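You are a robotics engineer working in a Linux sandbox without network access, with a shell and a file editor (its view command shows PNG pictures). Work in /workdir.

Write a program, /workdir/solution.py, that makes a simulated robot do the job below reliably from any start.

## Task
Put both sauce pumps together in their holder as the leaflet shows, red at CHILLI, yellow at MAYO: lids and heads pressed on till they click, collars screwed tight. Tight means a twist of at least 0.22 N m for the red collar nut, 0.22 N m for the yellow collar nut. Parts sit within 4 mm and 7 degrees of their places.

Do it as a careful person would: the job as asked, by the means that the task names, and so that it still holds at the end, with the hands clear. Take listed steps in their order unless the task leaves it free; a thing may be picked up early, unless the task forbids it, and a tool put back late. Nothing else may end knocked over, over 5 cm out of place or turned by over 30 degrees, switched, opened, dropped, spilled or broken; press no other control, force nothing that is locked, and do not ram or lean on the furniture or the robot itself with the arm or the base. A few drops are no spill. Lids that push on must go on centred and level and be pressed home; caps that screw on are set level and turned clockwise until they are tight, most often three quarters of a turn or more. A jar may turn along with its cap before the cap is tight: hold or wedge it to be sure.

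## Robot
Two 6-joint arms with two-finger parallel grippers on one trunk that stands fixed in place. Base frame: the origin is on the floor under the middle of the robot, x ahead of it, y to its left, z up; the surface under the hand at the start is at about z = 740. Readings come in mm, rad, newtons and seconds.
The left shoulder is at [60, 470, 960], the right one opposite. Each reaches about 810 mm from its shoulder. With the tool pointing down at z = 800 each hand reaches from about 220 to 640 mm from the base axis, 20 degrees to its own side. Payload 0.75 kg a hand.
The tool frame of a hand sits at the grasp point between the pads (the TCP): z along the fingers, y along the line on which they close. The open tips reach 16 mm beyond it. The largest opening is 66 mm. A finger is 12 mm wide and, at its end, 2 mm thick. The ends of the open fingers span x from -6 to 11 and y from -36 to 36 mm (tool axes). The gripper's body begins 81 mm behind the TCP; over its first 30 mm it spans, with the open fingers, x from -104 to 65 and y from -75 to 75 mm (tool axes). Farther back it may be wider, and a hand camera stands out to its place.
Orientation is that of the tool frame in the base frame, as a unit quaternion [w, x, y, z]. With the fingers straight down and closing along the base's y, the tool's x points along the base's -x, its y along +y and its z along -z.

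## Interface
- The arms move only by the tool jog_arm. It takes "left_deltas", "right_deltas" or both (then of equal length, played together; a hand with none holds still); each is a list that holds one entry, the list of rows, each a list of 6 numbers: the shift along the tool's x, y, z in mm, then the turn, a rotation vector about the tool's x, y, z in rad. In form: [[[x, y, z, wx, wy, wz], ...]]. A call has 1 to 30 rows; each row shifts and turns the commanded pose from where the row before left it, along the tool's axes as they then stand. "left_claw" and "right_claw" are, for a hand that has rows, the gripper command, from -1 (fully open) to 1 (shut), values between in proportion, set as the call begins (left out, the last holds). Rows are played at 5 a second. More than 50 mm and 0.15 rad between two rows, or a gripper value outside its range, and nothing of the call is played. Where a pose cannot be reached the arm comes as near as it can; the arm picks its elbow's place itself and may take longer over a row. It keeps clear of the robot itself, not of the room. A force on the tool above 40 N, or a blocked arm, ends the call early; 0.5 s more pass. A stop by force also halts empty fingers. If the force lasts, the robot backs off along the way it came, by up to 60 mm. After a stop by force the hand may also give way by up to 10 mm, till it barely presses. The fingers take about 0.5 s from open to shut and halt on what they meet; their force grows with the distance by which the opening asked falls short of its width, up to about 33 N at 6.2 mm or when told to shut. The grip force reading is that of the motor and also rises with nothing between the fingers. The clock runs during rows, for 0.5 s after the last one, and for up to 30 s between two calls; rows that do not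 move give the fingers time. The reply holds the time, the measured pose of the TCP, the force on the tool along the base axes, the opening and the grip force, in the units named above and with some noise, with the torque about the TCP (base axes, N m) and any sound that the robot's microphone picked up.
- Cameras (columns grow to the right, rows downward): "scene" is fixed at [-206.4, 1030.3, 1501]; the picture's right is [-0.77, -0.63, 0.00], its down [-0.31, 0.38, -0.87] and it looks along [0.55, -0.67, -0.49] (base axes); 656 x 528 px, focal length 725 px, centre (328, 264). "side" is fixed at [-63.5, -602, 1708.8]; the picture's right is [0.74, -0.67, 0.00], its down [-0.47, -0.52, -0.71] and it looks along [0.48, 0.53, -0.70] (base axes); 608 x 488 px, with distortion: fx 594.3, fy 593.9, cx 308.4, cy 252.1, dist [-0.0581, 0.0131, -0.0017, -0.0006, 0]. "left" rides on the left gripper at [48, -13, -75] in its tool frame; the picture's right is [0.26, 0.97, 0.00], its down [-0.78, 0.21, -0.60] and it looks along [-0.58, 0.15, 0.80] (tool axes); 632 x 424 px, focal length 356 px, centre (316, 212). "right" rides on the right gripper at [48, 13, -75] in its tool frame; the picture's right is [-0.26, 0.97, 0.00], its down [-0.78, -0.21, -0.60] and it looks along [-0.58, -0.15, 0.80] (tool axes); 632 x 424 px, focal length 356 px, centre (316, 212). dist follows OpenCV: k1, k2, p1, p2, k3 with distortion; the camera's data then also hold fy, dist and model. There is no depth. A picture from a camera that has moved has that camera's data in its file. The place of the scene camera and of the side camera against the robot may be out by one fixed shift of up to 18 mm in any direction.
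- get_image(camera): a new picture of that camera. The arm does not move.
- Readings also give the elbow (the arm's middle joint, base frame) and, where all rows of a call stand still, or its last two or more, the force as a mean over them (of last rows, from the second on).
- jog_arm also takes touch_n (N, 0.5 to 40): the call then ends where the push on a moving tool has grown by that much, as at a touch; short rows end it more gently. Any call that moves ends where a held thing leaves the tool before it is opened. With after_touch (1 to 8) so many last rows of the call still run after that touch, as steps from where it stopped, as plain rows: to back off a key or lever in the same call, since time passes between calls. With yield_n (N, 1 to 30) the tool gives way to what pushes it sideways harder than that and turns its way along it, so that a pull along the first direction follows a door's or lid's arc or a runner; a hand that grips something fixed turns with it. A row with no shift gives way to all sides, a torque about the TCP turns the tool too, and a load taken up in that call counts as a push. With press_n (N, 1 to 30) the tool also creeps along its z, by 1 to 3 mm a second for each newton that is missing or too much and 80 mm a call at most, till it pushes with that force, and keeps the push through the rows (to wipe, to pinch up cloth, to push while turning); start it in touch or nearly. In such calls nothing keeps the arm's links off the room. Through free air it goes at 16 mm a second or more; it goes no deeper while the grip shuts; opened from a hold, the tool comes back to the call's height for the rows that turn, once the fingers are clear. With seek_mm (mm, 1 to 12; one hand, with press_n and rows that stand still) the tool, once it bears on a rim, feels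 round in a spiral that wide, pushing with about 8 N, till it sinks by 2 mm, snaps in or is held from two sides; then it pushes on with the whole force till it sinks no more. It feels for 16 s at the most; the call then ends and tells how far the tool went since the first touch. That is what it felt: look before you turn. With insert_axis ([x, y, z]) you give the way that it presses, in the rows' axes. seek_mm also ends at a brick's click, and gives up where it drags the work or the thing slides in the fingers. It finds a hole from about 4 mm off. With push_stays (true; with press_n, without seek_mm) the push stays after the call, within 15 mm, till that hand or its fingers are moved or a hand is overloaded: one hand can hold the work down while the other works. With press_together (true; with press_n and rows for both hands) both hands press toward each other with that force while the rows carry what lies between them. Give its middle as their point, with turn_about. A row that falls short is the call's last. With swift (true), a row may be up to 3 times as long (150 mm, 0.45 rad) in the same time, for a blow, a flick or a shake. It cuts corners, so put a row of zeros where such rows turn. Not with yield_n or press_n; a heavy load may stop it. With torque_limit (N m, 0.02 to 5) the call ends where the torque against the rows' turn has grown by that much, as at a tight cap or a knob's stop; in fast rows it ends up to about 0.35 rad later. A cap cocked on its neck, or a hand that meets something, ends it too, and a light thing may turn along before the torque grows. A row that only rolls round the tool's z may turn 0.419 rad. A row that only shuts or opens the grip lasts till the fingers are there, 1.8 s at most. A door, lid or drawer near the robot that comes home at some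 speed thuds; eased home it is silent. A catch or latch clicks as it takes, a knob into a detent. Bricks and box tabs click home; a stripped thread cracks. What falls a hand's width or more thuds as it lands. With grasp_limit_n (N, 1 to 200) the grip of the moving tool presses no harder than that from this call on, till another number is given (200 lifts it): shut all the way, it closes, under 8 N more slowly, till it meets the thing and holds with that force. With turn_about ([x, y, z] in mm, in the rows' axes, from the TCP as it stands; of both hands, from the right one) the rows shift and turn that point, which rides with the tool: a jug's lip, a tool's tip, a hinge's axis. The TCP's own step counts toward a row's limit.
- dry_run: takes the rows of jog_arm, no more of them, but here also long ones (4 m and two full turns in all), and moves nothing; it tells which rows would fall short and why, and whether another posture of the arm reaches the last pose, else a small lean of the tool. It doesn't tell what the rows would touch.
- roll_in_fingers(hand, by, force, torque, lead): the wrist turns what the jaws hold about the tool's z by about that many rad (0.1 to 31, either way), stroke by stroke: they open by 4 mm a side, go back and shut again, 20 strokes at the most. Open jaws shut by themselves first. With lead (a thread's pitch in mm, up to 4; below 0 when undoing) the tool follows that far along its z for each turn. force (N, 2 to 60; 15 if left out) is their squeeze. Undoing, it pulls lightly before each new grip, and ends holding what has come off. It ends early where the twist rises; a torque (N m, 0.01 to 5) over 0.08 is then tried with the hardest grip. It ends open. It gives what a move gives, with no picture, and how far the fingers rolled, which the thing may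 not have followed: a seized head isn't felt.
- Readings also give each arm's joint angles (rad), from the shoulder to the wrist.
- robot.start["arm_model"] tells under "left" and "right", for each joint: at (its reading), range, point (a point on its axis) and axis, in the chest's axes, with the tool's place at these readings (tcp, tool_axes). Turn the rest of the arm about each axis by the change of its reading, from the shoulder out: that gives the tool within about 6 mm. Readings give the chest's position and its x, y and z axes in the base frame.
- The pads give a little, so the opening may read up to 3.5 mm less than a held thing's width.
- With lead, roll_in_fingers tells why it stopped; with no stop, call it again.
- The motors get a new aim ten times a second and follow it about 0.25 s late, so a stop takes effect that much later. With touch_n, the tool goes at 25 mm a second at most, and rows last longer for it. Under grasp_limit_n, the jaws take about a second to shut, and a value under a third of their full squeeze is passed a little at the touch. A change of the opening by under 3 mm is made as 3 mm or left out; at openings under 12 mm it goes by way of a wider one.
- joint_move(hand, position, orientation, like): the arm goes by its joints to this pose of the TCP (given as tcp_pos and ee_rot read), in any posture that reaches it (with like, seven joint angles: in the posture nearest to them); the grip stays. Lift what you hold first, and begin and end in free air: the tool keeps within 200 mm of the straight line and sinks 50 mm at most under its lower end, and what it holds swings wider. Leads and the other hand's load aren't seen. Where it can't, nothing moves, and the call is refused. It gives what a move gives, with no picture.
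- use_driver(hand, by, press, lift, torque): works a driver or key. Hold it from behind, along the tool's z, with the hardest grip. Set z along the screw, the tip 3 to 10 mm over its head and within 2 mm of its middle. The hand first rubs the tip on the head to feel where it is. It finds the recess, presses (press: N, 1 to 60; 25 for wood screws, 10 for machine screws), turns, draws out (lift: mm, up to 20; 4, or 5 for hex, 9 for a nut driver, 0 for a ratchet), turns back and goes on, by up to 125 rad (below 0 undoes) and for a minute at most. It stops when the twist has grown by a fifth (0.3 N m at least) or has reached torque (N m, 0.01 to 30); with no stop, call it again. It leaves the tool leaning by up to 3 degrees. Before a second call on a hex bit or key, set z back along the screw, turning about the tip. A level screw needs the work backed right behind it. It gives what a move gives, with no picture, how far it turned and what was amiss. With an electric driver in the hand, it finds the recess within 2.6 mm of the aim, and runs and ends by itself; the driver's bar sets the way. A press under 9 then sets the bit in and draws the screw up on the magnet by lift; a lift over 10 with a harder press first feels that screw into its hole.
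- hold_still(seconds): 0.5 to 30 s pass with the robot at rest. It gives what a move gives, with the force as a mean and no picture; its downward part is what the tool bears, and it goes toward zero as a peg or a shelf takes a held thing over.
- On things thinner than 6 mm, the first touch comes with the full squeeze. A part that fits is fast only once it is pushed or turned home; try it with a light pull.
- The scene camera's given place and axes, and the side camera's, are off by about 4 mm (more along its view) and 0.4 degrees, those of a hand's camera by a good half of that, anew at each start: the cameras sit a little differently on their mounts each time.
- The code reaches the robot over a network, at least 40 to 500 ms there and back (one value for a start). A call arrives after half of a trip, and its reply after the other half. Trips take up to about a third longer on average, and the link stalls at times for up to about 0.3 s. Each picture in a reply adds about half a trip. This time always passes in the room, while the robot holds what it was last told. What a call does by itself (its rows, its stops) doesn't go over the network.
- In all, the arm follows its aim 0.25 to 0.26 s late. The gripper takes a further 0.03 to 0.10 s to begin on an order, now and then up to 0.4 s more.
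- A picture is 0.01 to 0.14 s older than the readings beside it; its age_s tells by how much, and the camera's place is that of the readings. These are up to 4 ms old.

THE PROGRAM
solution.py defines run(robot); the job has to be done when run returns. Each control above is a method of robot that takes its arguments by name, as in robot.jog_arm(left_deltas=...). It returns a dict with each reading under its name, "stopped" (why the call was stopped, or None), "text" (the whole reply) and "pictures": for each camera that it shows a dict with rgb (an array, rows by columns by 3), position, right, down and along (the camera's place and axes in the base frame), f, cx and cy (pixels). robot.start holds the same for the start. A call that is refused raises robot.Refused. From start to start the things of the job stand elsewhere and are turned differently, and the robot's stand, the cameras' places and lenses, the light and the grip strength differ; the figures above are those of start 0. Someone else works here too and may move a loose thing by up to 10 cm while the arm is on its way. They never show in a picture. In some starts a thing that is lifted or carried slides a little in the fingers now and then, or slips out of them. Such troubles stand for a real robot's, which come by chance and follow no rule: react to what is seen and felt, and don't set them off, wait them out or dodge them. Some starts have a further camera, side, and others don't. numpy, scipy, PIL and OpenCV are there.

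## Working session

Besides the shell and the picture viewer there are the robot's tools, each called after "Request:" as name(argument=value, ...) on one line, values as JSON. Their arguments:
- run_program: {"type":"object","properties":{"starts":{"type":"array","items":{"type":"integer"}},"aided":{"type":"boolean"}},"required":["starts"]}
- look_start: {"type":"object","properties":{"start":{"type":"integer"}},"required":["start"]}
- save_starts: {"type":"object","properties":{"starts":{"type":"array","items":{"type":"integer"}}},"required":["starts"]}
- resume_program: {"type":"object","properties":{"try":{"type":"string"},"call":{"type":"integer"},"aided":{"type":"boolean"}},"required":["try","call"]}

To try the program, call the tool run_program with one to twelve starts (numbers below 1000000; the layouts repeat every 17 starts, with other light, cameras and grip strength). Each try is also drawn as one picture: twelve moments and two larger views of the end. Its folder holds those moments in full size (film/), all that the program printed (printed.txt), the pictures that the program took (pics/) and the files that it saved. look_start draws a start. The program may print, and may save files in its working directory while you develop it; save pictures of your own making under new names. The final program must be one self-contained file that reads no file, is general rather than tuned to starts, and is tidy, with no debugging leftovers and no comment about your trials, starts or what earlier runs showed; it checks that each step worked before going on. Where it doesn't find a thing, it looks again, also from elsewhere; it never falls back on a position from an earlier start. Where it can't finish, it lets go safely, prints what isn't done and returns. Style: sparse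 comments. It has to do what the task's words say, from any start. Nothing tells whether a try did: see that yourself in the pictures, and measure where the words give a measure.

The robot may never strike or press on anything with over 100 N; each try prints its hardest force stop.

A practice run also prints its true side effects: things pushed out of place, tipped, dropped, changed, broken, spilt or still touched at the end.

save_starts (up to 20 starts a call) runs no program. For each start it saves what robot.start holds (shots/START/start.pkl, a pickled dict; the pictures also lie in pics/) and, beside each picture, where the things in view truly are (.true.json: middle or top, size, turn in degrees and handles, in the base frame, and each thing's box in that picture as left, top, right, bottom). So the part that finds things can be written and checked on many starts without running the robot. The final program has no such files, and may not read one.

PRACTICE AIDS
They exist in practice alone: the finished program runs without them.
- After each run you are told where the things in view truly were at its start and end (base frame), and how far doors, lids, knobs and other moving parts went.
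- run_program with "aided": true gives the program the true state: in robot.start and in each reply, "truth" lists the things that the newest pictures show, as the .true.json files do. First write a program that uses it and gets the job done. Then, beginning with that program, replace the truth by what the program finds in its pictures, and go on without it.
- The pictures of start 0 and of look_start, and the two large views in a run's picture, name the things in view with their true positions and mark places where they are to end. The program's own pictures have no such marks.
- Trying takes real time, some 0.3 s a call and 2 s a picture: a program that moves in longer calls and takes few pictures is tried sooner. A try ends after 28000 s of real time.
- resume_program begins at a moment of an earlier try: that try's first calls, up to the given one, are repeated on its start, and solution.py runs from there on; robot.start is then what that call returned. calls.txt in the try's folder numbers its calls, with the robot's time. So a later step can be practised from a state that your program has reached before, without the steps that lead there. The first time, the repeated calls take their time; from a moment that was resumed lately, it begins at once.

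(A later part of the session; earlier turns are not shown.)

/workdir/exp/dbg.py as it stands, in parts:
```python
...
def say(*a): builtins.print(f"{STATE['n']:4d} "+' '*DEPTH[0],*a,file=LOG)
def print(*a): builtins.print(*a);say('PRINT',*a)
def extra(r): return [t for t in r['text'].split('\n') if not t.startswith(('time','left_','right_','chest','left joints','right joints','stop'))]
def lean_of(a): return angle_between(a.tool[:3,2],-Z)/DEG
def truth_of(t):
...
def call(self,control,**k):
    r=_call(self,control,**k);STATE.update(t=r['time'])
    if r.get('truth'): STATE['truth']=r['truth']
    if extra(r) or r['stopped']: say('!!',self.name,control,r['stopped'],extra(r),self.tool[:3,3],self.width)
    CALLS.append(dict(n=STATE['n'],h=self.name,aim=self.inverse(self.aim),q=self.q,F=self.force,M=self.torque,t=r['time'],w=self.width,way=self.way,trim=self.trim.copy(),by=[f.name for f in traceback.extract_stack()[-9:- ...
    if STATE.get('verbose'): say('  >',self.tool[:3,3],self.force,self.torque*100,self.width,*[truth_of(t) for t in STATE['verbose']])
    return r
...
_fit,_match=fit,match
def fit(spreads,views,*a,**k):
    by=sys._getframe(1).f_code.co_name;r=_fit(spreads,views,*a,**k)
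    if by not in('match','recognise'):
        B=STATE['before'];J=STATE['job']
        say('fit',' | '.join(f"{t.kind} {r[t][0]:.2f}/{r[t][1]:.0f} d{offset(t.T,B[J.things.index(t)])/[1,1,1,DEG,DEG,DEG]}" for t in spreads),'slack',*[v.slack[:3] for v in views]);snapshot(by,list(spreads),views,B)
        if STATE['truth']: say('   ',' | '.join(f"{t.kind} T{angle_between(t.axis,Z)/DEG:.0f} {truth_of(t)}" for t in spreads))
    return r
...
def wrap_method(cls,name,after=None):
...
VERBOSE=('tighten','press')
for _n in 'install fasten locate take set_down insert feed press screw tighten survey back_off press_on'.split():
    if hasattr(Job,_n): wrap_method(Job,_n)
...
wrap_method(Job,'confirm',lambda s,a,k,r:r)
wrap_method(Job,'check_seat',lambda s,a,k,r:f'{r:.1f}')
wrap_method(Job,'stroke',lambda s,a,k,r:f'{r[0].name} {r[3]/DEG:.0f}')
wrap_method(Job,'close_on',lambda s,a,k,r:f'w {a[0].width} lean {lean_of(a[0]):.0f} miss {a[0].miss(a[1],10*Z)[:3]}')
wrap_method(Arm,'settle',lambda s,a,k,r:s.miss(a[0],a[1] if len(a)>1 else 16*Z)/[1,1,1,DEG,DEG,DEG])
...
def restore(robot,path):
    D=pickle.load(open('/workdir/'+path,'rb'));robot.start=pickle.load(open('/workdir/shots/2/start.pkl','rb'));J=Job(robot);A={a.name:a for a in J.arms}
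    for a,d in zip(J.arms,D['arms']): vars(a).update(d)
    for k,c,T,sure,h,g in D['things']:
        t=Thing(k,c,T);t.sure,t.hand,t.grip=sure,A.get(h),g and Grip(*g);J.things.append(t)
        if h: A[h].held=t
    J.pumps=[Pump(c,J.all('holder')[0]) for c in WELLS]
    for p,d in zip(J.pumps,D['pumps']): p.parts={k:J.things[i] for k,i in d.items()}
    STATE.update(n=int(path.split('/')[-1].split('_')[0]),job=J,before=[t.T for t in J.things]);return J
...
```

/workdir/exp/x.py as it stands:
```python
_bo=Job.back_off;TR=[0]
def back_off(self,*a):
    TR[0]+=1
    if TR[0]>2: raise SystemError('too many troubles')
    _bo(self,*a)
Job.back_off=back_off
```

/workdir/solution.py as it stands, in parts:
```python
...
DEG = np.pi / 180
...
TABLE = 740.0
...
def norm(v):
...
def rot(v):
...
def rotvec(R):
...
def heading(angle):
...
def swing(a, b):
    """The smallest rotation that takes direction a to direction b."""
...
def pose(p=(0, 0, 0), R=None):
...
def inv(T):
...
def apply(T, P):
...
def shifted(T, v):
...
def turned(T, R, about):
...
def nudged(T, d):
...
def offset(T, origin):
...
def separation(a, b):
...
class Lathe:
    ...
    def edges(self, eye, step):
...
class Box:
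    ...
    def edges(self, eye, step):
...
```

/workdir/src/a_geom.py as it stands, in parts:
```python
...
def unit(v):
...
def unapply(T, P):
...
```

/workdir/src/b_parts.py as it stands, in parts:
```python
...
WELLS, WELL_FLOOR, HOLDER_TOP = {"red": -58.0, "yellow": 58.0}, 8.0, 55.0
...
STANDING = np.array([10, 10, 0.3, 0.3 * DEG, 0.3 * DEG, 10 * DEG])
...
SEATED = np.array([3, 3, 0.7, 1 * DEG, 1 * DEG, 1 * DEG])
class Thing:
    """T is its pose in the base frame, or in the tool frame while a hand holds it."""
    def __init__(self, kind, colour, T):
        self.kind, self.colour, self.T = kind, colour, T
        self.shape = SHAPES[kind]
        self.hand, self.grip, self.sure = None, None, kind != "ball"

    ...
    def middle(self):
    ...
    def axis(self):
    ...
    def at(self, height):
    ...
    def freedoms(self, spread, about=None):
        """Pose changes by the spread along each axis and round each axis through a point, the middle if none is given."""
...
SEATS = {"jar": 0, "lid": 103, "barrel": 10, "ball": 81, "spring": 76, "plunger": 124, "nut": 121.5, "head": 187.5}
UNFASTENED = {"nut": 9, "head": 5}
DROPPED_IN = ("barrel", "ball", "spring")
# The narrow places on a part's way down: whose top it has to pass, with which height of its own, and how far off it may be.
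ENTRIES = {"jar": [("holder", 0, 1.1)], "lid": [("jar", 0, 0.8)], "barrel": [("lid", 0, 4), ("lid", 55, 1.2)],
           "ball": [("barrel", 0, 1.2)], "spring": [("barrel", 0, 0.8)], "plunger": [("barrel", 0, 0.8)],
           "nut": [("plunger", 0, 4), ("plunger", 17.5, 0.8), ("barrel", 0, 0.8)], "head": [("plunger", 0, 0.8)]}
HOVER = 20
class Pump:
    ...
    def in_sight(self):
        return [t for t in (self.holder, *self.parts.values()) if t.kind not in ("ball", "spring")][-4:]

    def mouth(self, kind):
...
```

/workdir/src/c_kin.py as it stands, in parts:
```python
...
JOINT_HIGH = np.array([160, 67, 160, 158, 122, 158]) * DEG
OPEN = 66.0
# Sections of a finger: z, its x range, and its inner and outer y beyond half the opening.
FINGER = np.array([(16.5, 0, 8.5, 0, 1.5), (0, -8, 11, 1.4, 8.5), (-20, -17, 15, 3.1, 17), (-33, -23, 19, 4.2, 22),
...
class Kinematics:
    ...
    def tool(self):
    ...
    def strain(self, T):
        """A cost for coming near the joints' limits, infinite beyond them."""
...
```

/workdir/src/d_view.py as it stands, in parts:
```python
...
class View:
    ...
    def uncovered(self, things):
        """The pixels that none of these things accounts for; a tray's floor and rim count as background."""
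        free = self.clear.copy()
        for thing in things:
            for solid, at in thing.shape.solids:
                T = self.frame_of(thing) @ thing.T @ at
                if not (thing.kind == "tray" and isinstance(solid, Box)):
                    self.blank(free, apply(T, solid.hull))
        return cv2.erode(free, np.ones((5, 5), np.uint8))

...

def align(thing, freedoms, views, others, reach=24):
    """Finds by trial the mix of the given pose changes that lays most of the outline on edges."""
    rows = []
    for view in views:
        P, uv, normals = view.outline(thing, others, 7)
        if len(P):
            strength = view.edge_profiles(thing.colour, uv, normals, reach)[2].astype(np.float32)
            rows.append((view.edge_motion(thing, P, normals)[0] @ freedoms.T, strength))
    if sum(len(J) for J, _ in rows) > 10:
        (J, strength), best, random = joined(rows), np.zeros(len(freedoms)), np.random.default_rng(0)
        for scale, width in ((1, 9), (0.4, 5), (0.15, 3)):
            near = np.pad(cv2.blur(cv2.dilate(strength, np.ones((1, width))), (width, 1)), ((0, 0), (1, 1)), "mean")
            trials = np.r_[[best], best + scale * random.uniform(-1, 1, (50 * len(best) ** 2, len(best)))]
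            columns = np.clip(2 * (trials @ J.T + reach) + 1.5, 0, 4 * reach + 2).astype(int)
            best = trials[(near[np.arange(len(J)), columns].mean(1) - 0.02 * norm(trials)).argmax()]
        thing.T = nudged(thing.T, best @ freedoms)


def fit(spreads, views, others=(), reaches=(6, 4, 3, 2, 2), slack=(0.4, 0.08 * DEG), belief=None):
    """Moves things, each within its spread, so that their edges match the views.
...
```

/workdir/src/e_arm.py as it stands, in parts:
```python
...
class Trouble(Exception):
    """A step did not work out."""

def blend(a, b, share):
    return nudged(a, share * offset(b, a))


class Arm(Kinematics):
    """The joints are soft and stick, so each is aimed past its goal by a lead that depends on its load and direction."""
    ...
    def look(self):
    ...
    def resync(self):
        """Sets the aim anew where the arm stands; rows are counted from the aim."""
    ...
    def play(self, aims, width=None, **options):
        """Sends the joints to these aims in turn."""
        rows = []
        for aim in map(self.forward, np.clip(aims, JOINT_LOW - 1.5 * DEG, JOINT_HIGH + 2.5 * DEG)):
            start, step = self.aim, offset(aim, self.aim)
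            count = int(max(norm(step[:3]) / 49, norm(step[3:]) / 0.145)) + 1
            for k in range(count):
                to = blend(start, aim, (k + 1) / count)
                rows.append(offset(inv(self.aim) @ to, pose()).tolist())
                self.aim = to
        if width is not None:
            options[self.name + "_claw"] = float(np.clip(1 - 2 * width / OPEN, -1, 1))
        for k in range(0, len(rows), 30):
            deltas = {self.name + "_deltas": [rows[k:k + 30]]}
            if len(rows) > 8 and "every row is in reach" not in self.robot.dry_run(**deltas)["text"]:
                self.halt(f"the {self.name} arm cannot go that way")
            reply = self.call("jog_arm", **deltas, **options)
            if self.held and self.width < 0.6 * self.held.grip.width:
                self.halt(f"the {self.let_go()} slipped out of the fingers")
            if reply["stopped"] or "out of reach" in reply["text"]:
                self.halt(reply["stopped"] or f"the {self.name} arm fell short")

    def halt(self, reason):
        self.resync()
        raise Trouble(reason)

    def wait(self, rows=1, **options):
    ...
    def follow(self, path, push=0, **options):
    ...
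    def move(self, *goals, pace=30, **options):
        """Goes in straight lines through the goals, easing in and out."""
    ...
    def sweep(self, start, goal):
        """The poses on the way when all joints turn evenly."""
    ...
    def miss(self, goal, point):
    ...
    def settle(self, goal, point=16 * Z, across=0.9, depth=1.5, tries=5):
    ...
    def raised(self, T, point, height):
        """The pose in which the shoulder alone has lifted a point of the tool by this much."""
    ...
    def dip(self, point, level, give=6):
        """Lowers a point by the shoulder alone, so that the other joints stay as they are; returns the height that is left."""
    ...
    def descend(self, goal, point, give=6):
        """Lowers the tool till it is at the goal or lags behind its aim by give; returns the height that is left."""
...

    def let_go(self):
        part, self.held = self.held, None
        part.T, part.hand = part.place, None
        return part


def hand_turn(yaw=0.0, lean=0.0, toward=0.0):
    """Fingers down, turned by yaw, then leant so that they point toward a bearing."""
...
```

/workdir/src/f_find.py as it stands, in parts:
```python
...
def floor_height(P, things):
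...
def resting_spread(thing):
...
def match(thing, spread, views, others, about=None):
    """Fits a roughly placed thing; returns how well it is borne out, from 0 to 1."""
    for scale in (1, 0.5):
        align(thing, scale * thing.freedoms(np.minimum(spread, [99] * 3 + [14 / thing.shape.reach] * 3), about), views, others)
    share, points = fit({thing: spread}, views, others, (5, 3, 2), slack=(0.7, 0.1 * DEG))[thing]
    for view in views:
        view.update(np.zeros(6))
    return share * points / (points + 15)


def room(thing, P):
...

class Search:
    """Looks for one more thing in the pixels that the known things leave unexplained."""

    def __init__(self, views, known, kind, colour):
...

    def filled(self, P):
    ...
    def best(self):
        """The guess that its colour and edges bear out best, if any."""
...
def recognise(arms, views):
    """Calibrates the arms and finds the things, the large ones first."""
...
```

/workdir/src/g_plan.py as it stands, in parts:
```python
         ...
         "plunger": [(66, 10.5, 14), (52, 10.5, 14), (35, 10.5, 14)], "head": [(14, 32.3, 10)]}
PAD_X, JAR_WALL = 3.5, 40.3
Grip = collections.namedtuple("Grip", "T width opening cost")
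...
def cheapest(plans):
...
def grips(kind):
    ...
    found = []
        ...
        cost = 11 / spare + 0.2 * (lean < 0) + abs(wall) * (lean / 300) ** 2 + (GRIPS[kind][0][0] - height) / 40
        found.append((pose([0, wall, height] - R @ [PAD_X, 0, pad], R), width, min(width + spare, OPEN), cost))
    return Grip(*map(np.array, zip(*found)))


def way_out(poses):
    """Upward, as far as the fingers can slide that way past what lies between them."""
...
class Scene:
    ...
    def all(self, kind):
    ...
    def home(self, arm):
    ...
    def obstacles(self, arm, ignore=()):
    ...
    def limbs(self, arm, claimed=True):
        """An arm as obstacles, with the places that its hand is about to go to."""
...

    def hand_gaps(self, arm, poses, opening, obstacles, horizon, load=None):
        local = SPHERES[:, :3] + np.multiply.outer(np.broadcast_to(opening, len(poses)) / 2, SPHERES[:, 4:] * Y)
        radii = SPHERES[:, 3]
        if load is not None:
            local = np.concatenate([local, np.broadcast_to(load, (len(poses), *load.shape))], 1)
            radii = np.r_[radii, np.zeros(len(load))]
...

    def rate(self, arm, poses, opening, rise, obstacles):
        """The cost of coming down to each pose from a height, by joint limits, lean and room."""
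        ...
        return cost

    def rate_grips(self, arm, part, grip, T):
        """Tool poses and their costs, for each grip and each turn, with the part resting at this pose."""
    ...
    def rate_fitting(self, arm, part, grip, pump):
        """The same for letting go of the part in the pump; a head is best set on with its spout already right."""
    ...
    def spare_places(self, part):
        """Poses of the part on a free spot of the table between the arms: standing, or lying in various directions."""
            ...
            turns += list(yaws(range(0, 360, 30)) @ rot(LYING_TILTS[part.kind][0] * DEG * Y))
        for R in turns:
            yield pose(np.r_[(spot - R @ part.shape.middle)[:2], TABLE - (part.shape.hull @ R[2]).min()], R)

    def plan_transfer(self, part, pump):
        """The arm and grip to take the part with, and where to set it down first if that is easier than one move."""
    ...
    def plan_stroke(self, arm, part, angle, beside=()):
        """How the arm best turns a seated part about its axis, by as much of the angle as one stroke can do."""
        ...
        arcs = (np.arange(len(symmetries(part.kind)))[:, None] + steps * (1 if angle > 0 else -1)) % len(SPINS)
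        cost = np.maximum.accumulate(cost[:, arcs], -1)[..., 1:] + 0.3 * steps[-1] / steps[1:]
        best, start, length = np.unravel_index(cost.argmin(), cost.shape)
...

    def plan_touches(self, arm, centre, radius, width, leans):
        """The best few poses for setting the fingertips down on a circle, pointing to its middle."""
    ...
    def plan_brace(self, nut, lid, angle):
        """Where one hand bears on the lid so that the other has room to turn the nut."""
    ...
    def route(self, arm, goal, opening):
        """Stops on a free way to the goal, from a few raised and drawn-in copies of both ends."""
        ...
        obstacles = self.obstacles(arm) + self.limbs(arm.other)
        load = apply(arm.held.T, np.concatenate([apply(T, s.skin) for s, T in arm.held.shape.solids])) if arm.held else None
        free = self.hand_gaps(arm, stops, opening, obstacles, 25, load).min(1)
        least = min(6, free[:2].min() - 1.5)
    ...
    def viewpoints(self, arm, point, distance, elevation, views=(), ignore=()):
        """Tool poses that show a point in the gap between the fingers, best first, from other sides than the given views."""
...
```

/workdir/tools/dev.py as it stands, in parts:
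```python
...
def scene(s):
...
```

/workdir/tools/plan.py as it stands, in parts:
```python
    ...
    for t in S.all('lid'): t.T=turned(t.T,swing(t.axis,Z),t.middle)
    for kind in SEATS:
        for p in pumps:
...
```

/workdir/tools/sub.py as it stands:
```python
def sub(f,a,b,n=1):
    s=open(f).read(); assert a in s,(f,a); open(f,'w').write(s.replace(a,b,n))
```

```bash
cd /workdir && python3 - <<'E'
import sys; sys.path.insert(0,'tools')
from sub import sub
f='src/d_view.py'
sub(f,'''def align(thing, freedoms, views, others, reach=24):
    """Finds by trial the mix of the given pose changes that lays most of the outline on edges."""
    rows = []
    for view in views:
''','''def align(things, freedoms, views, others, reach=24):
    """Finds by trial the mix of the given pose changes that lays most of the outlines on edges."""
    rows = []
    for thing, view in itertools.product(things, views):
''')
sub(f,'''        thing.T = nudged(thing.T, best @ freedoms)
''','''        for thing in things:
            thing.T = nudged(thing.T, best @ freedoms)
''')
sub('src/f_find.py','align(thing, scale','align([thing], scale')
sub('src/g_plan.py','+ 0.3 * steps[-1] / steps[1:]','+ 9 / steps[1:]')
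sub('src/b_parts.py','''        return [t for t in (self.holder, *self.parts.values()) if t.kind not in ("ball", "spring")][-4:]
''','''        return [self.holder] + [t for t in self.parts.values() if t.kind not in HIDDEN][-4:]
''')
sub('src/b_parts.py','''DROPPED_IN = ("barrel", "ball", "spring")
''','''DROPPED_IN, HIDDEN = ("barrel", "ball", "spring"), ("ball", "spring")
''')
f='src/e_arm.py'
sub(f,'''    def let_go(self):''','''    def bear_down(self, force):
        """Pushes down harder and harder, pausing after each step."""
        start = self.tool
        for push in [*range(6, force, 3)] + [force] * 3:
            if self.force[2] < 32:
                self.follow([shifted(start, (self.tool - start)[2, 3] * Z)], push)
                yield push

    def twists(self, path):
        """The torque about the vertical between the pads, at each pose of a path."""
        for goal in path:
            self.follow([goal] * 3)
            yield (self.torque + np.cross(self.force, self.tool[:3, :3] @ PADS) / 1000)[2]

    def let_go(self):''')
sub('src/c_kin.py','OPEN = 66.0\n','OPEN, PADS = 66.0, np.array([3.5, 0, 10])\n')
sub('src/g_plan.py','PAD_X, JAR_WALL = 3.5, 40.3','JAR_WALL = 40.3')
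sub('src/g_plan.py','[PAD_X, 0, pad]','[PADS[0], 0, pad]')
E
cat > src/h_job.py <<'E'


# ---------------------------------------------------------------- the job

# Where the left hand takes its first pictures (x, y, yaw, lean, bearing of the lean); the right hand mirrors them.
SURVEY = [(300, 500, -75, 0, 0), (500, 540, -75, 30, 30), (560, 560, -90, 10, 120), (580, 500, -60, 40, -90),
          (420, 20, -120, 20, -30), (280, 100, -15, 0, 0), (440, 100, 45, 0, 0), (540, 260, 75, 20, -60),
          (520, 300, 15, 10, 150), (280, 400, -15, 10, -120), (330, 480, 60, 0, 0)]
HELD = np.array([8, 1, 8, 1.5 * DEG, 8 * DEG, 1.5 * DEG])
PITCH, TIGHT, LAST_STROKE = 3.0, 0.34, -40 * DEG


def borne_out(thing, share):
    return share > (0.28 if thing.kind == "ball" else 0.36)


def held_spread(part):
    """A jar hangs by its wall, and a spring looks the same when it is shifted by a coil."""
    along = np.r_[1 - 0.75 * np.abs(part.T[:3, 2]), 1, 1, 1]
    return HELD * {"jar": [1, 5, 1, 3, 1, 3], "ball": [0.3, 0.5, 0.3, 0.01, 0.01, 0.01], "spring": along}.get(part.kind, 1)


class Job(Scene):
    def __init__(self, robot):
        left, right = Arm(robot, "left"), Arm(robot, "right")
        left.other, right.other = right, left
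        super().__init__([left, right])
        self.holder, self.pumps = None, []

    def travel(self, arm, goal, width=OPEN):
        for stop in self.route(arm, goal, arm.width if arm.held else width):
            arm.move(*arm.sweep(arm.tool, stop), pace=40, width=None if arm.held else width)

    def park(self, arm):
        if separation(arm.tool, self.home(arm)) > 25:
            self.travel(arm, self.home(arm))

    def survey(self):
        views = []
        for arm in self.arms:
            self.park(arm.other)
            for x, y, yaw, lean, toward in [] if arm.held else SURVEY:
                goal = pose((x, arm.side * y, 1000), hand_turn(arm.side * yaw * DEG, lean * DEG, arm.side * toward * DEG))
                with contextlib.suppress(Trouble):
                    if self.clearance(arm, goal, OPEN) > 15:
                        self.travel(arm, goal)
                        views.append(arm.look())
        return views

    def look_at(self, arm, point, distance, elevation, views=(), ignore=()):
        for goal in self.viewpoints(arm, point, distance, elevation, views, ignore)[:30:10]:
            with contextlib.suppress(Trouble):
                self.travel(arm, goal)
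                return [*views, arm.look()]
        return list(views)

    def confirm(self, thing, spread, views):
        """Refits a thing where it is thought to be, if the views bear it out."""
        before = thing.T
        seen = borne_out(thing, match(thing, spread, views, self.things))
        if not seen:
            thing.T = before
        return seen

    def locate(self, part):
        """Looks closely at a part; where it is missing, searches for it nearby and then all over the table."""
        views, others = [], [t for t in self.things if t is not part and not (part is self.holder and t in self.fitted())]
        for attempt in range(6):
            arm, close = min(self.arms, key=lambda a: (a.held is not None, norm(part.middle - a.shoulder))), []
            self.park(arm.other)
            for distance in (300, 170, 170):
                close = self.look_at(arm, part.middle, distance + part.shape.reach, 35 * DEG, close, [part])
            if self.confirm(part, resting_spread(part), close):
                fit({t: STANDING / 3 for t in self.all("tray")}, close, self.things)
                part.sure = True
                return
            views += close + (self.survey() if attempt == 1 else [])
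            if attempt and part.kind == "ball":
                others.append(Thing(part.kind, part.colour, part.T))
            part.T = (Search(views, others, part.kind, part.colour).best() or part).T
        raise Trouble(f"the {part} is nowhere to be seen")

    def fitted(self):
        return [part for pump in self.pumps for part in pump.parts.values()]

    @contextlib.contextmanager
    def following_holder(self, apart=()):
        """Lets the fitted parts go along where the holder is found to stand elsewhere."""
        holder, before = self.holder, self.holder.T
        try:
            yield
        finally:
            if holder.T[:3, 0] @ before[:3, 0] < 0:
                holder.T = holder.T @ pose(R=rot(np.pi * Z))
            for part in set(self.fitted()) - set(apart):
                part.T = holder.T @ inv(before) @ part.T

    def track(self, pump, views, part, spread):
        """Refits a pump, which may have been pushed, together with the part that is on it or over it."""
        spreads = {t: STANDING / 3 if t is self.holder else SEATED for t in pump.in_sight()}
        with self.following_holder(spreads):
            align([*spreads] + [part] * (part.hand is None), 12 * np.eye(2, 6), views, self.things)
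            for thing in spreads:
                align([thing], thing.freedoms(spreads[thing]), views, self.things)
            found = fit({part: spread, **spreads}, views, self.things, slack=(1.2, 0.2 * DEG))
        shares, points = np.array([found[t] for t in spreads]).T
        if (shares @ points + 10) / (points.sum() + 10) < 0.25:
            self.holder.sure = False
            raise Trouble("the holder is no longer where it was")

    def choose(self, arm, poses, costs, inertia=0.1):
        """The cheapest pose, with a charge for turning the hand."""
        costs = costs + inertia * norm(rotvec(poses[:, :3, :3] @ arm.tool[:3, :3].T))
        if not np.isfinite(costs.min()):
            raise Trouble(f"the {arm.name} hand has no room there")
        return poses[costs.argmin()]

    def reach_round(self, arm, goal, grip):
        above = shifted(goal, 22 * way_out(goal))
        arm.move(above, pace=15, width=grip.opening)
        arm.settle(above, across=1.2, depth=3)
        arm.move(goal, pace=8)
        arm.settle(goal, across=1.2, depth=1.2)

    def shut(self, arm, grip):
        arm.wait(4, width=0)
        if not -2 < arm.width - grip.width < 5:
            self.open_and_rise(arm, grip)
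            raise Trouble(f"the {arm.name} hand missed its grip")

    def open_and_rise(self, arm, grip):
        here = arm.tool
        if arm.held:
            arm.let_go()
        arm.wait(3, width=grip.opening)
        arm.move(shifted(here, 45 * way_out(here)), pace=12)
        arm.claim = []

    def take(self, arm, part, grip):
        self.park(arm.other)
        goal = self.choose(arm, *self.rate_grips(arm, part, grip, part.T))
        for _ in range(3):
            self.travel(arm, shifted(goal, 55 * way_out(goal)))
            if not self.confirm(part, STANDING if part.kind == "ball" else resting_spread(part), [arm.look()]):
                raise Trouble(f"the {part} is no longer where it was")
            goal = self.choose(arm, *self.rate_grips(arm, part, grip, part.T), inertia=4)
            if separation(shifted(goal, 55 * way_out(goal)), arm.tool) < 35:
                break
        self.reach_round(arm, goal, grip)
        off_centre = nudged(pose(), offset(inv(arm.tool) @ goal, pose()) * [1, 0, 1, 0, 1, 0])
        self.shut(arm, grip)
        part.T, part.hand, part.grip, arm.held = off_centre @ inv(grip.T), arm, grip, part
        arm.move(shifted(goal, 60 * Z), pace=12)

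    def inspect(self, arm, point, pump=None, count=2):
        """Measures the held part against the pump below it, with the cameras of both hands."""
        part, views = arm.held, [arm.look()]
        for _ in range(count):
            views = self.look_at(arm.other, point, 160 + part.shape.reach, 10 * DEG, views, [part, *(pump.in_sight() if pump else ())])
        views += [] if count else [arm.other.look()]
        first, spread, fits = part.T, held_spread(part), []
        for pivot in (0, -12, 12, -25, 25, -40, 40, -60, 60) if count and part.kind != "ball" else [0]:
            part.T = turned(first, rot(pivot * DEG * Y), PADS)
            fits.append((match(part, spread, views, self.things, PADS) - 0.07 * bool(pivot), part.T))
            if fits[-1][0] > 0.5:
                break
        share, part.T = max(fits, key=lambda f: f[0])
        if not borne_out(part, share):
            part.T = first
        if pump:
            self.track(pump, views, part, spread)
        if part.kind != "head":
            part.T = pose(part.T[:3, 3], swing(first[:3, 2], part.T[:3, 2]) @ first[:3, :3])

    def set_down(self, arm, places):
        part = arm.held
        for inertia in (0.1, 4):
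            rated = [(*self.rate_grips(arm, part, part.grip._replace(T=inv(part.T)), place), place) for place in places]
            poses, costs, *places = min(rated, key=lambda r: r[1].min())
            goal = self.choose(arm, poses, costs, inertia)
            self.park(arm.other)
            self.travel(arm, shifted(goal, 30 * Z))
            if inertia < 1:
                arm.claim = [goal]
                self.inspect(arm, part.middle, count=1)
        point = apply(part.T, part.shape.middle)
        arm.move(shifted(goal, 5 * Z), pace=8)
        arm.settle(shifted(goal, 5 * Z), point, across=2, tries=3)
        arm.descend(shifted(goal, -1.5 * Z), point, give=2)
        self.open_and_rise(arm, part.grip)
        part.T, part.sure = places[0], places[0][2, 2] > 0.9

    def fitting(self, arm, pump, inertia=None):
        """Where the hand is to let go of its part; the nearest such pose if no inertia is given."""
        poses, costs = self.rate_fitting(arm, arm.held, arm.held.grip._replace(T=inv(arm.held.T)), pump)
        return self.choose(arm, poses, costs, inertia) if inertia else self.choose(arm, poses, 0)

    def hover(self, arm, pump):
        part, guide = arm.held, ENTRIES[arm.held.kind][0][0]
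        goal = self.fitting(arm, pump, inertia=0.1)
        for _ in range(3):
            self.park(arm.other)
            self.travel(arm, shifted(goal, pump.mouth(guide) + HOVER * Z - (goal @ part.T)[:3, 3]))
            arm.claim = [goal]
            self.inspect(arm, (2 * pump.mouth(guide) + part.middle) / 3, pump)
            goal = self.fitting(arm, pump, inertia=4)
            if norm(offset(goal, arm.tool)[3:]) < 7 * DEG:
                return
        raise Trouble(f"the {part} does not keep still in the fingers")

    def feed(self, arm, pump, guide, lead, play):
        """Tries the part on an opening, lifting it between tries, till it sinks in."""
        for attempt in range(20):
            if attempt % 5 == 3:
                self.inspect(arm, pump.mouth(guide), pump)
            goal, point = self.fitting(arm, pump), apply(arm.held.T, lead * Z)
            gate = shifted(goal, pump.mouth(guide) - apply(goal, point) + 0.1 * attempt * heading(2.4 * attempt))
            gate[2, 3] = max(gate[2, 3], goal[2, 3])
            depth, above = gate[2, 3] - goal[2, 3], arm.raised(gate, point, 7)
            arm.move(above, pace=8)
            arm.settle(above, point, across=play, depth=2.5)
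            left = arm.dip(point, apply(gate, point)[2] - min(depth, 4))
            if left < 3 and arm.descend(shifted(gate, -min(depth, 12) * Z), point) < 3:
                return
            arm.move(arm.raised(gate, point, 13), pace=8)
        raise Trouble(f"the {arm.held} does not go past the {guide}")

    def press(self, arm, force):
        start = arm.tool
        for _ in arm.bear_down(force):
            if arm.clicked:
                break
        arm.move(shifted(start, max((arm.tool - start)[2, 3], -6) * Z), pace=6)

    def insert(self, arm, pump):
        part, arm.clicked, arm.other.clicked = arm.held, False, False
        self.hover(arm, pump)
        for entry in ENTRIES[part.kind]:
            self.feed(arm, pump, *entry)
        for attempt in range(5):
            arm.descend(self.fitting(arm, pump), part.T[:3, 3])
            if part.kind not in HIDDEN:
                self.inspect(arm, pump.mouth(ENTRIES[part.kind][-1][0]), pump, count=attempt // 2)
            goal = self.fitting(arm, pump)
            height = -arm.miss(goal, part.T[:3, 3])[2]
            if height < 3 or arm.clicked:
                break
            arm.move(shifted(goal, (height + 3) * Z))
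            arm.settle(shifted(goal, (height + 3) * Z), part.T[:3, 3], across=1.2, depth=2.5, tries=3)
        else:
            raise Trouble(f"the {part} sticks on its way down")
        if part.kind in ("lid", "head"):
            self.press(arm, 21)
        self.open_and_rise(arm, part.grip)

    def check_seat(self, arm, part, pump):
        """Returns how far the part stands above its seat, or None if it is not there."""
        seat, views, spread = pump.seat(part.kind), [], np.array([3, 3, 3, 2 * DEG, 2 * DEG, 8 * DEG])
        if part.kind in DROPPED_IN:
            part.T = seat
        if part.kind in HIDDEN:
            self.park(arm.other)
            views = self.look_at(arm, pump.mouth("barrel"), 130, 90 * DEG, ignore=pump.in_sight())
            self.track(pump, views, part, SEATED / 100)
            return 0
        views = [arm.look()]
        for _ in range(3):
            views = self.look_at(arm.other, part.at(part.shape.high[2] - 10), 160 + part.shape.reach, 10 * DEG, views, [part, *pump.in_sight()])
            self.confirm(part, spread, views)
            self.track(pump, views, part, spread)
            if self.confirm(part, spread, views) and part.axis[2] > np.cos(6 * DEG):
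                return part.T[2, 3] - seat[2, 3]
        return None

    def touch(self, plan):
        arm, above = plan.arm, shifted(plan.T, 8 * Z)
        self.park(arm.other)
        self.travel(arm, shifted(plan.T, 36 * Z), plan.width)
        arm.settle(shifted(plan.T, 36 * Z), across=1.5, depth=3, tries=3)
        arm.move(above, pace=10)
        arm.settle(above, across=1.2, depth=3)
        arm.descend(shifted(plan.T, -8 * Z), 16 * Z, give=3)

    def press_home(self, part):
        """Presses a lid with the open fingertips on both sides of its neck, or a head with the shut ones."""
        height, width = (12, 60) if part.kind == "lid" else (part.shape.high[2], 0)
        plan = cheapest([t for arm in self.arms for t in self.plan_touches(arm, part.at(height), 0, width, range(0, 50, 8))])
        self.touch(plan)
        self.press(plan.arm, 27)
        plan.arm.move(shifted(plan.T, 45 * Z), pace=12)
        return plan.arm

    def begin(self, stroke, part, pump):
        """Brings the open fingers round a seated part; returns the poses of the stroke, relative to the part's origin."""
        arm, start = stroke.arm, shifted(stroke.T, -part.at(14))
        self.travel(arm, shifted(stroke.T, 50 * Z))
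        self.track(pump, [arm.look()], part, SEATED)
        self.reach_round(arm, shifted(start, part.at(14)), stroke.grip)
        return np.array([pose(R=rot(turn * Z)) @ start for turn in np.linspace(0, stroke.angle, int(abs(stroke.angle) / (4 * DEG)) + 2)])

    def rewind(self, stroke, path, nut, pump):
        arm = stroke.arm
        arm.wait(3, width=OPEN)
        arm.move(*shifted(path[::-1], nut.at(14)), pace=30)
        self.track(pump, [arm.look()], nut, SEATED * [1, 1, 0.1, 1, 1, 1])
        arm.settle(shifted(path[0], nut.at(14)), across=1.5, tries=3)

    def screw(self, nut, pump, turns):
        stroke = cheapest([self.plan_stroke(arm, nut, -2 * np.pi * turns) for arm in self.arms])
        arm, sink = stroke.arm, PITCH * stroke.angle / (2 * np.pi) * Z
        self.park(arm.other)
        path = self.begin(stroke, nut, pump)
        for count in range(int(np.ceil(2 * np.pi * turns / -stroke.angle))):
            if count:
                self.rewind(stroke, path, nut, pump)
            self.shut(arm, stroke.grip)
            down = shifted(path, nut.at(14) + np.linspace(0 * Z, sink, len(path)))
            arm.move(*down, pace=25, push=3)
            arm.follow(down[-1:])
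            nut.T = shifted(nut.T, max(sink[2], (pump.seat("nut") - nut.T)[2, 3]) * Z)
        self.open_and_rise(arm, stroke.grip)
        return arm

    def tighten(self, nut, pump):
        """One hand holds the lid down, so that the jar cannot turn along; the other turns till it feels the twist."""
        brace = self.plan_brace(nut, pump.parts["lid"], LAST_STROKE)
        arm = brace.arm.other
        self.touch(brace)
        list(brace.arm.bear_down(18))
        stroke = cheapest([self.plan_stroke(arm, nut, LAST_STROKE, self.limbs(brace.arm))])
        path = self.begin(stroke, nut, pump)
        idle, twist = list(arm.twists(shifted(path, nut.at(14)))), 0
        for _ in range(6):
            self.rewind(stroke, path, nut, pump)
            self.shut(arm, stroke.grip)
            felt = []
            for reading, friction in zip(arm.twists(shifted(path, nut.at(14))), idle):
                felt.append(reading - friction)
                twist = sum(felt[-3:]) / 3
                if twist > TIGHT + 0.08:
                    break
            if twist > TIGHT:
                break
        self.open_and_rise(arm, stroke.grip)
        self.park(arm)
        brace.arm.move(shifted(brace.T, 45 * Z), pace=8)
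        return brace.arm, twist > TIGHT

    def aim_spout(self, head, pump, askew):
        stroke = cheapest([self.plan_stroke(arm, head, askew) for arm in self.arms])
        self.park(stroke.arm.other)
        path = self.begin(stroke, head, pump)
        self.shut(stroke.arm, stroke.grip)
        stroke.arm.move(*shifted(path, head.at(14)), pace=25)
        head.T = turned(head.T, rot(stroke.angle * Z), head.at(14))
        self.open_and_rise(stroke.arm, stroke.grip)
        return stroke.arm

    def fasten(self, arm, part, pump):
        """Brings a part home that has been set in place; returns False if it is not there after all."""
        tight, pressed = False, 0
        for _ in range(8):
            height = self.check_seat(arm, part, pump)
            clicked = arm.clicked or arm.other.clicked
            askew = rotvec(pump.seat(part.kind)[:3, :3] @ part.T[:3, :3].T)[2]
            if height is None:
                return clicked or tight
            if part.kind == "nut" and height > 1.5:
                arm, tight = self.screw(part, pump, min(height / PITCH, 3) + 0.2), False
            elif part.kind == "nut" and not tight:
                arm, tight = self.tighten(part, pump)
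            elif part.kind in ("lid", "head") and not clicked and (pressed < 2 or height > 1.2):
                arm, pressed = self.press_home(part), pressed + 1
            elif part.kind == "head" and abs(askew) > 2.5 * DEG:
                arm = self.aim_spout(part, pump, askew)
            else:
                return height < 3.5
        raise Trouble(f"the {part} does not go home")

    def back_off(self):
        """Frees each hand from what it touches, the upper one first."""
        for arm in sorted(self.arms, key=lambda a: -a.tool[2, 3]):
            arm.claim = []
            with contextlib.suppress(Trouble):
                if not arm.held and 2 < arm.width < OPEN - 2:
                    arm.wait(3, width=arm.width + 12)
                for _ in range(5):
                    goal = shifted(arm.tool, 35 * (Z if arm.held else way_out(arm.tool)))
                    if self.clearance(arm, arm.tool, arm.width) < 12 and np.isfinite(arm.strain(goal)):
                        arm.move(goal, pace=10)

    def bring(self, part, pump):
        """Sets the part in its place, taking a new grip on the way where that is needed; returns the arm that did it."""
        for _ in range(4):
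            if part.hand is None:
                if not part.sure:
                    self.locate(part)
                part.sure = False
                arm, grip, place = self.plan_transfer(part, pump)
                self.take(arm, part, grip)
                if place is not None:
                    self.set_down(arm, [place])
                    continue
            arm = part.hand
            self.insert(arm, pump)
            return arm
        raise Trouble(f"no grip brings the {part} to its place")

    def install(self, part, pump):
        arm, failures_in_hand = None, 0
        for _ in range(10):
            try:
                if not self.holder.sure:
                    with self.following_holder():
                        self.locate(self.holder)
                if part.hand and failures_in_hand % 2 == 0 and part.kind != "ball":
                    self.set_down(part.hand, self.spare_places(part))
                arm = arm or self.bring(part, pump)
                if self.fasten(arm, part, pump):
                    pump.parts[part.kind] = part
                    return
                arm = None
                raise Trouble(f"the {part} does not sit in its place")
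            except Trouble as trouble:
                print(f"{trouble}; trying again")
                failures_in_hand = failures_in_hand + 1 if part.hand else 0
                self.back_off()
                if isinstance(trouble, Slip):
                    lowest = apply(part.T, part.shape.hull)[:, 2].min()
                    part.T = shifted(part.T, (floor_height(part.middle[None], self.things)[0] - lowest) * Z)
        raise Trouble(f"the {part} could not be fitted")

    def take_stock(self):
        for arm in self.arms:
            arm.resync()
        self.things = recognise(self.arms, self.survey())
        self.holder = self.all("holder")[0]
        self.pumps = [Pump(colour, self.holder) for colour in WELLS]

    def left_to_do(self):
        return [(kind, pump) for kind in SEATS for pump in self.pumps if kind not in pump.parts]

    def assemble(self):
        for kind, pump in self.left_to_do():
            side = pump.mouth("holder")[1] - self.holder.T[1, 3]
            parts = [t for t in self.all(kind) if t.colour in (pump.colour, "grey") and t not in self.fitted()]
            self.install(max(parts, key=lambda t: side * t.middle[1]), pump)


def run(robot):
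    job = Job(robot)
    try:
        job.take_stock()
        job.assemble()
        print("Both pumps are assembled.")
    except Trouble as trouble:
        print(f"Not finished: {trouble}.")
    for arm in job.arms:
        job.park(arm)
E
python3 - <<'E'
import sys; sys.path.insert(0,'/workdir/tools')
from sub import sub
f='/workdir/src/e_arm.py'
sub(f,'''def blend(''','''class Slip(Trouble):
    """A part fell out of the fingers."""


def blend(''')
sub(f,'''self.halt(f"the {self.name} arm cannot go that way")''','''self.halt(Trouble(f"the {self.name} arm cannot go that way"))''')
sub(f,'''self.halt(f"the {self.let_go()} slipped out of the fingers")''','''self.halt(Slip(f"the {self.let_go()} slipped out of the fingers"))''')
sub(f,'''self.halt(reply["stopped"] or f"the {self.name} arm fell short")''','''self.halt(Trouble(reply["stopped"] or f"the {self.name} arm fell short"))''')
sub(f,'''    def halt(self, reason):
        self.resync()
        raise Trouble(reason)''','''    def halt(self, trouble):
        self.resync()
        raise trouble''')
f='/workdir/src/g_plan.py'
sub(f,'''    def hand_gaps(self, arm, poses, opening, obstacles, horizon, load=None):''','''    def hand_gaps(self, arm, poses, opening, obstacles, horizon, loaded=False):''')
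sub(f,'''        if load is not None:
''','''        if loaded and arm.held:
            load = apply(arm.held.T, np.concatenate([apply(T, solid.skin) for solid, T in arm.held.shape.solids]))
''')
sub(f,'''        load = apply(arm.held.T, np.concatenate([apply(T, s.skin) for s, T in arm.held.shape.solids])) if arm.held else None
''','')
sub(f,'25, load).min(1)','25, True).min(1)',2)
sub(f,'''    def rate(self, arm''','''    def clearance(self, arm, T, opening):
        return self.hand_gaps(arm, T[None], opening, self.obstacles(arm), 25, True).min()

    def rate(self, arm''')
sub(f,'''        for R in turns:
            yield pose(np.r_[(spot - R @ part.shape.middle)[:2], TABLE - (part.shape.hull @ R[2]).min()], R)
''','''        return [pose(np.r_[(spot - R @ part.shape.middle)[:2], TABLE - (part.shape.hull @ R[2]).min()], R) for R in turns]
''')
f='/workdir/exp/dbg.py'
sub(f,"'install fasten locate take set_down insert feed press screw tighten survey back_off press_on'","'install fasten locate take set_down insert feed press screw tighten survey back_off press_home aim_spout'")
sub(f,"lambda s,a,k,r:f'{r:.1f}')","lambda s,a,k,r:r and f'{r:.1f}')")
sub(f,"wrap_method(Job,'stroke',lambda s,a,k,r:f'{r[0].name} {r[3]/DEG:.0f}')","wrap_method(Job,'begin',lambda s,a,k,r:f'{a[0].arm.name} {a[0].angle/DEG:.0f} lean {lean_of(a[0].arm):.0f}')\nwrap_method(Job,'touch',lambda s,a,k,r:f'{a[0].arm.name} lean {lean_of(a[0].arm):.0f}')\nwrap_method(Job,'shut',lambda s,a,k,r:a[0].width)\nwrap_method(Arm,'dip',lambda s,a,k,r:f'{r:.1f} F{s.force} '+(truth_of(s.held) if s.held else ''))")
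sub(f,"wrap_method(Job,'close_on',lambda s,a,k,r:f'w {a[0].width} lean","wrap_method(Job,'reach_round',lambda s,a,k,r:f'lean")
sub(f,"by=sys._getframe(1).f_code.co_name;r=_fit(spreads,views,*a,**k)","by=sys._getframe(1).f_code.co_name;r=_fit(spreads,views,*a,**k)\n    if by=='track': by=sys._getframe(2).f_code.co_name")
sub(f,"    J.pumps=[Pump(c,J.all('holder')[0])","    J.holder=J.all('holder')[0];J.pumps=[Pump(c,J.holder)")
sub(f,"    if extra(r) or r['stopped']: say(","    if control=='get_image': return r\n    if extra(r) or r['stopped']: say(")
E
cd /workdir; sed -i 's/TR\[0\]>2/TR[0]>3/' exp/x.py; tools/build.sh exp/dbg.py exp/x.py; python3 -m pyflakes solution.py 2>/dev/null | head; cat tools/plansum.py | head -20; python3 tools/plan.py $(seq 102 110) > /tmp/p1.txt & python3 tools/plan.py $(seq 111 118) > /tmp/p2.txt; wait; cat /tmp/p1.txt /tmp/p2.txt | python3 tools/plansum.py
```

```text
import sys,re
for l in sys.stdin:
    parts=l.strip().split('; ');keep=[]
    for p in parts:
        le=[int(x) for m in re.findall(r'[LR](\d+)>(\d+)',p) for x in m];c=[int(x) for x in re.findall(r' c(\d+)',p)]
        if '!!!' in p or max(le)>50 or max(c)>4 or re.search(r' r(\d[4-9]|[4-9]\d)',p): keep.append(p)
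    print(l[:9],sum(len(re.findall('>',p)) for p in parts),'; '.join(keep))
== 0 14s  21 rlid R40>40 g3 c5 r12 o238/10/74; rball R0>48 g3 c5 r12 o238/10/74
== 1 10s  21 rball R36>24 g-1 c33 r12 o304/10/88
== 2 14s  20 yball R0>48 g2 c5 r12 o238/10/59
== 3 15s  22 yball L0>48 g3 c5 r12 o238/10/45
== 4 12s  20 yball R0>36 g3 c5 r12 o304/10/88; rplun R1>2 g5 c1 r12 L38>56 g5 c3 r23 o190/10/72
== 5 11s  20 
== 6 12s  20 yjar R16>16 g10 c1 r14 o190/10/59
== 7 10s  20 rball R0>12 g2 c5 r12 o304/10/88
== 8 11s  20 rball R0>36 g2 c5 r12 o238/10/88
== 9 8s r 18 rball L0>36 g3 c5 r12 o304/10/74
== 10 13s 19 
== 11 10s 17 
== 12 9s  17 rball L0>24 g2 c5 r12 o304/22/86
== 13 10s 19 yball R12>24 g3 c5 r12 o304/10/88
== 14 10s 17 yball !!! no grip brings the ball to its place
== 15 10s 18 rspri L39>48 g1 c7 r13 o238/10/74
== 16 9s  20 rball R0>24 g2 c5 r12 o238/10/88
```

```bash
cd /workdir && python3 - <<'E'
import sys; sys.path.insert(0,'tools')
from sub import sub
f='src/h_job.py'
sub(f,'''                if part.hand and failures_in_hand % 2 == 0 and part.kind != "ball":
''','''                if failures_in_hand in (2, 4) and part.kind != "ball":
''')
sub(f,'''    def press(self, arm, force):
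''','''    def press(self, arm, part, force):
''')
sub(f,'''                break
        arm.move(shifted(start, max(''','''                break
        part.fast = arm.clicked
        arm.move(shifted(start, max(''')
sub(f,'self.press(arm, 21)','self.press(arm, part, 21)')
sub(f,'self.press(plan.arm, 27)','self.press(plan.arm, part, 27)')
sub(f,'''        """Returns how far the part stands above its seat, or None if it is not there."""
''','''        """Whether the part is seen on the pump."""
''')
sub(f,'''            return 0
''','''            return True
''')
sub(f,'''                return part.T[2, 3] - seat[2, 3]
        return None
''','''                return True
        return False
''')
sub(f,'''            height = self.check_seat(arm, part, pump)
            clicked = arm.clicked or arm.other.clicked
            askew = rotvec(pump.seat(part.kind)[:3, :3] @ part.T[:3, :3].T)[2]
            if height is None:
                return clicked or tight
''','''            if not self.check_seat(arm, part, pump) and not part.fast:
                return False
            height, askew = offset(part.T, pump.seat(part.kind))[[2, 5]]
''')
sub(f,'and not clicked and (pressed','and not part.fast and (pressed')
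sub(f,'self.aim_spout(part, pump, askew)','self.aim_spout(part, pump, -askew)')
sub(f,'def aim_spout(self, head, pump, askew):\n        stroke = cheapest([self.plan_stroke(arm, head, askew)','def aim_spout(self, head, pump, angle):\n        stroke = cheapest([self.plan_stroke(arm, head, angle)')
sub(f,'''            self.shut(arm, stroke.grip)
            down =''','''            self.shut(arm, stroke.grip)
            nut.fast = True
            down =''')
sub('src/b_parts.py','self.hand, self.grip, self.sure = None, None, kind != "ball"','self.hand, self.grip, self.sure, self.fast = None, None, kind != "ball", False')
sub('exp/dbg.py',"lambda s,a,k,r:r and f'{r:.1f}')","lambda s,a,k,r:f'{r} {offset(a[1].T,a[2].seat(a[1].kind))/[1,1,1,DEG,DEG,DEG]}')")
E
cat > /tmp/b.py <<'E'
import sys; sys.path.insert(0,'tools')
from dev import *
for s in range(102,119):
    S=scene(s);o=[]
    for b in S.all('ball'):
        t=min(S.all('tray'),key=lambda t:norm(t.middle-b.middle));o.append(f'{unapply(t.T,b.middle)} {room(t,b.middle):.1f}')
    L=lay_things(s%17);tr=[x for x in L if 'tray' in x['name']]
    for b in [x for x in L if x['name'].endswith('ball')]:
        if tr:
            t=min(tr,key=lambda t:norm(np.array(t['centre'])-b['centre']));o.append(f"T{rot(-t['yaw']*DEG*Z)@(np.array(b['centre'])-[*t['centre'][:2],740])}")
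    print(s%17,*o)
E
python3 /tmp/b.py
```

```text
0 [-128.47   45.29   15.02] 7.0 [-177.64 -133.48    5.39] 27.8
1 [-181.67  -54.92    6.42] 25.7 [-160.59   28.91    6.32] 4.6
2 [-199.38  -61.83    6.38] 43.4 [-147.71 -108.19   14.17] 4.8
3 [ -84.03 -151.97    7.26] 36.0 [-153.25    9.37   23.51] 7.5
4 [-136.36  -25.38   15.27] 7.3 [-193.29  -19.4     7.13] 37.3
5 [-132.97 -154.38    8.8 ] 38.4 [-171.02   22.85    7.02] 15.0
6 [-58.69 -13.91  15.04] 7.0 [-173.27  -27.65    5.87] 17.3
7 [ -68.85 -176.37    8.56] 60.4 [-117.49   23.32   13.73] 5.7
8 [-64.82  87.26  14.07] 6.1 [-171.79 -120.03    5.86] 16.3
9 [-145.43 -190.91    5.74] 74.9 [-75.01  33.55  14.71] 6.7
10 [-113.42 -137.19    6.23] 21.2 [-25.02 -85.33  14.95] 6.9
11 [-178.06  -21.35    5.27] 22.1 [-184.27  -94.59    5.98] 28.3
12 [-79.55  66.06  15.34] 7.3 [-136.89   56.73   14.2 ] 6.2
13 [-61.88 -71.38  15.2 ] 7.2 [-165.5     7.76    7.16] 9.5
14 [-84.08 -73.19  14.5 ] 6.5 [-158.99    4.68    6.97] 3.0
15 [-180.14   72.53    6.34] 24.1 [-184.63   42.22    6.78] 28.6
16 [-187.19  -54.27    6.  ] 31.2 [-138.78   57.04   14.26] 6.3
```

```bash
cd /workdir && python3 - <<'E'
import sys; sys.path.insert(0,'tools')
from sub import sub
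sub('src/f_find.py','''class Search:''','''def push_out(ball, trays):
    """Moves a ball's estimate out of the table and the trays."""
    radius = ball.shape.high[2]
    for tray in trays * 3:
        gap = room(tray, ball.middle)
        ball.T = shifted(ball.T, max(radius - gap, 0) * unit(room(tray, ball.middle + 0.5 * np.eye(3)) - gap))
    ball.T = shifted(ball.T, max(TABLE + radius - ball.middle[2], 0) * Z)


class Search:''')
sub('src/h_job.py','''            thing.T = before
        return seen''','''            thing.T = before
        elif thing.kind == "ball":
            push_out(thing, self.all("tray"))
        return seen''')
sub('src/h_job.py','''            if self.confirm(part, resting_spread(part), close):
                fit({t: STANDING / 3 for t in self.all("tray")}, close, self.things)
''','''            fit({t: STANDING / 3 for t in self.all("tray")}, close, self.things)
            if self.confirm(part, resting_spread(part), close):
''')
sub('tools/plan.py',"    for kind in SEATS:","    for t in S.all('ball'): push_out(t,S.all('tray'))\n    for kind in SEATS:")
E
python3 tools/plan.py 103 116 | python3 tools/plansum.py; tools/build.sh exp/dbg.py exp/x.py
```

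```text
== 1 9s r 21 rball R36>24 g1 c8 r12 o304/10/88
== 14 11s 18 yball R12>36 g1 c8 r12 o238/10/88
```

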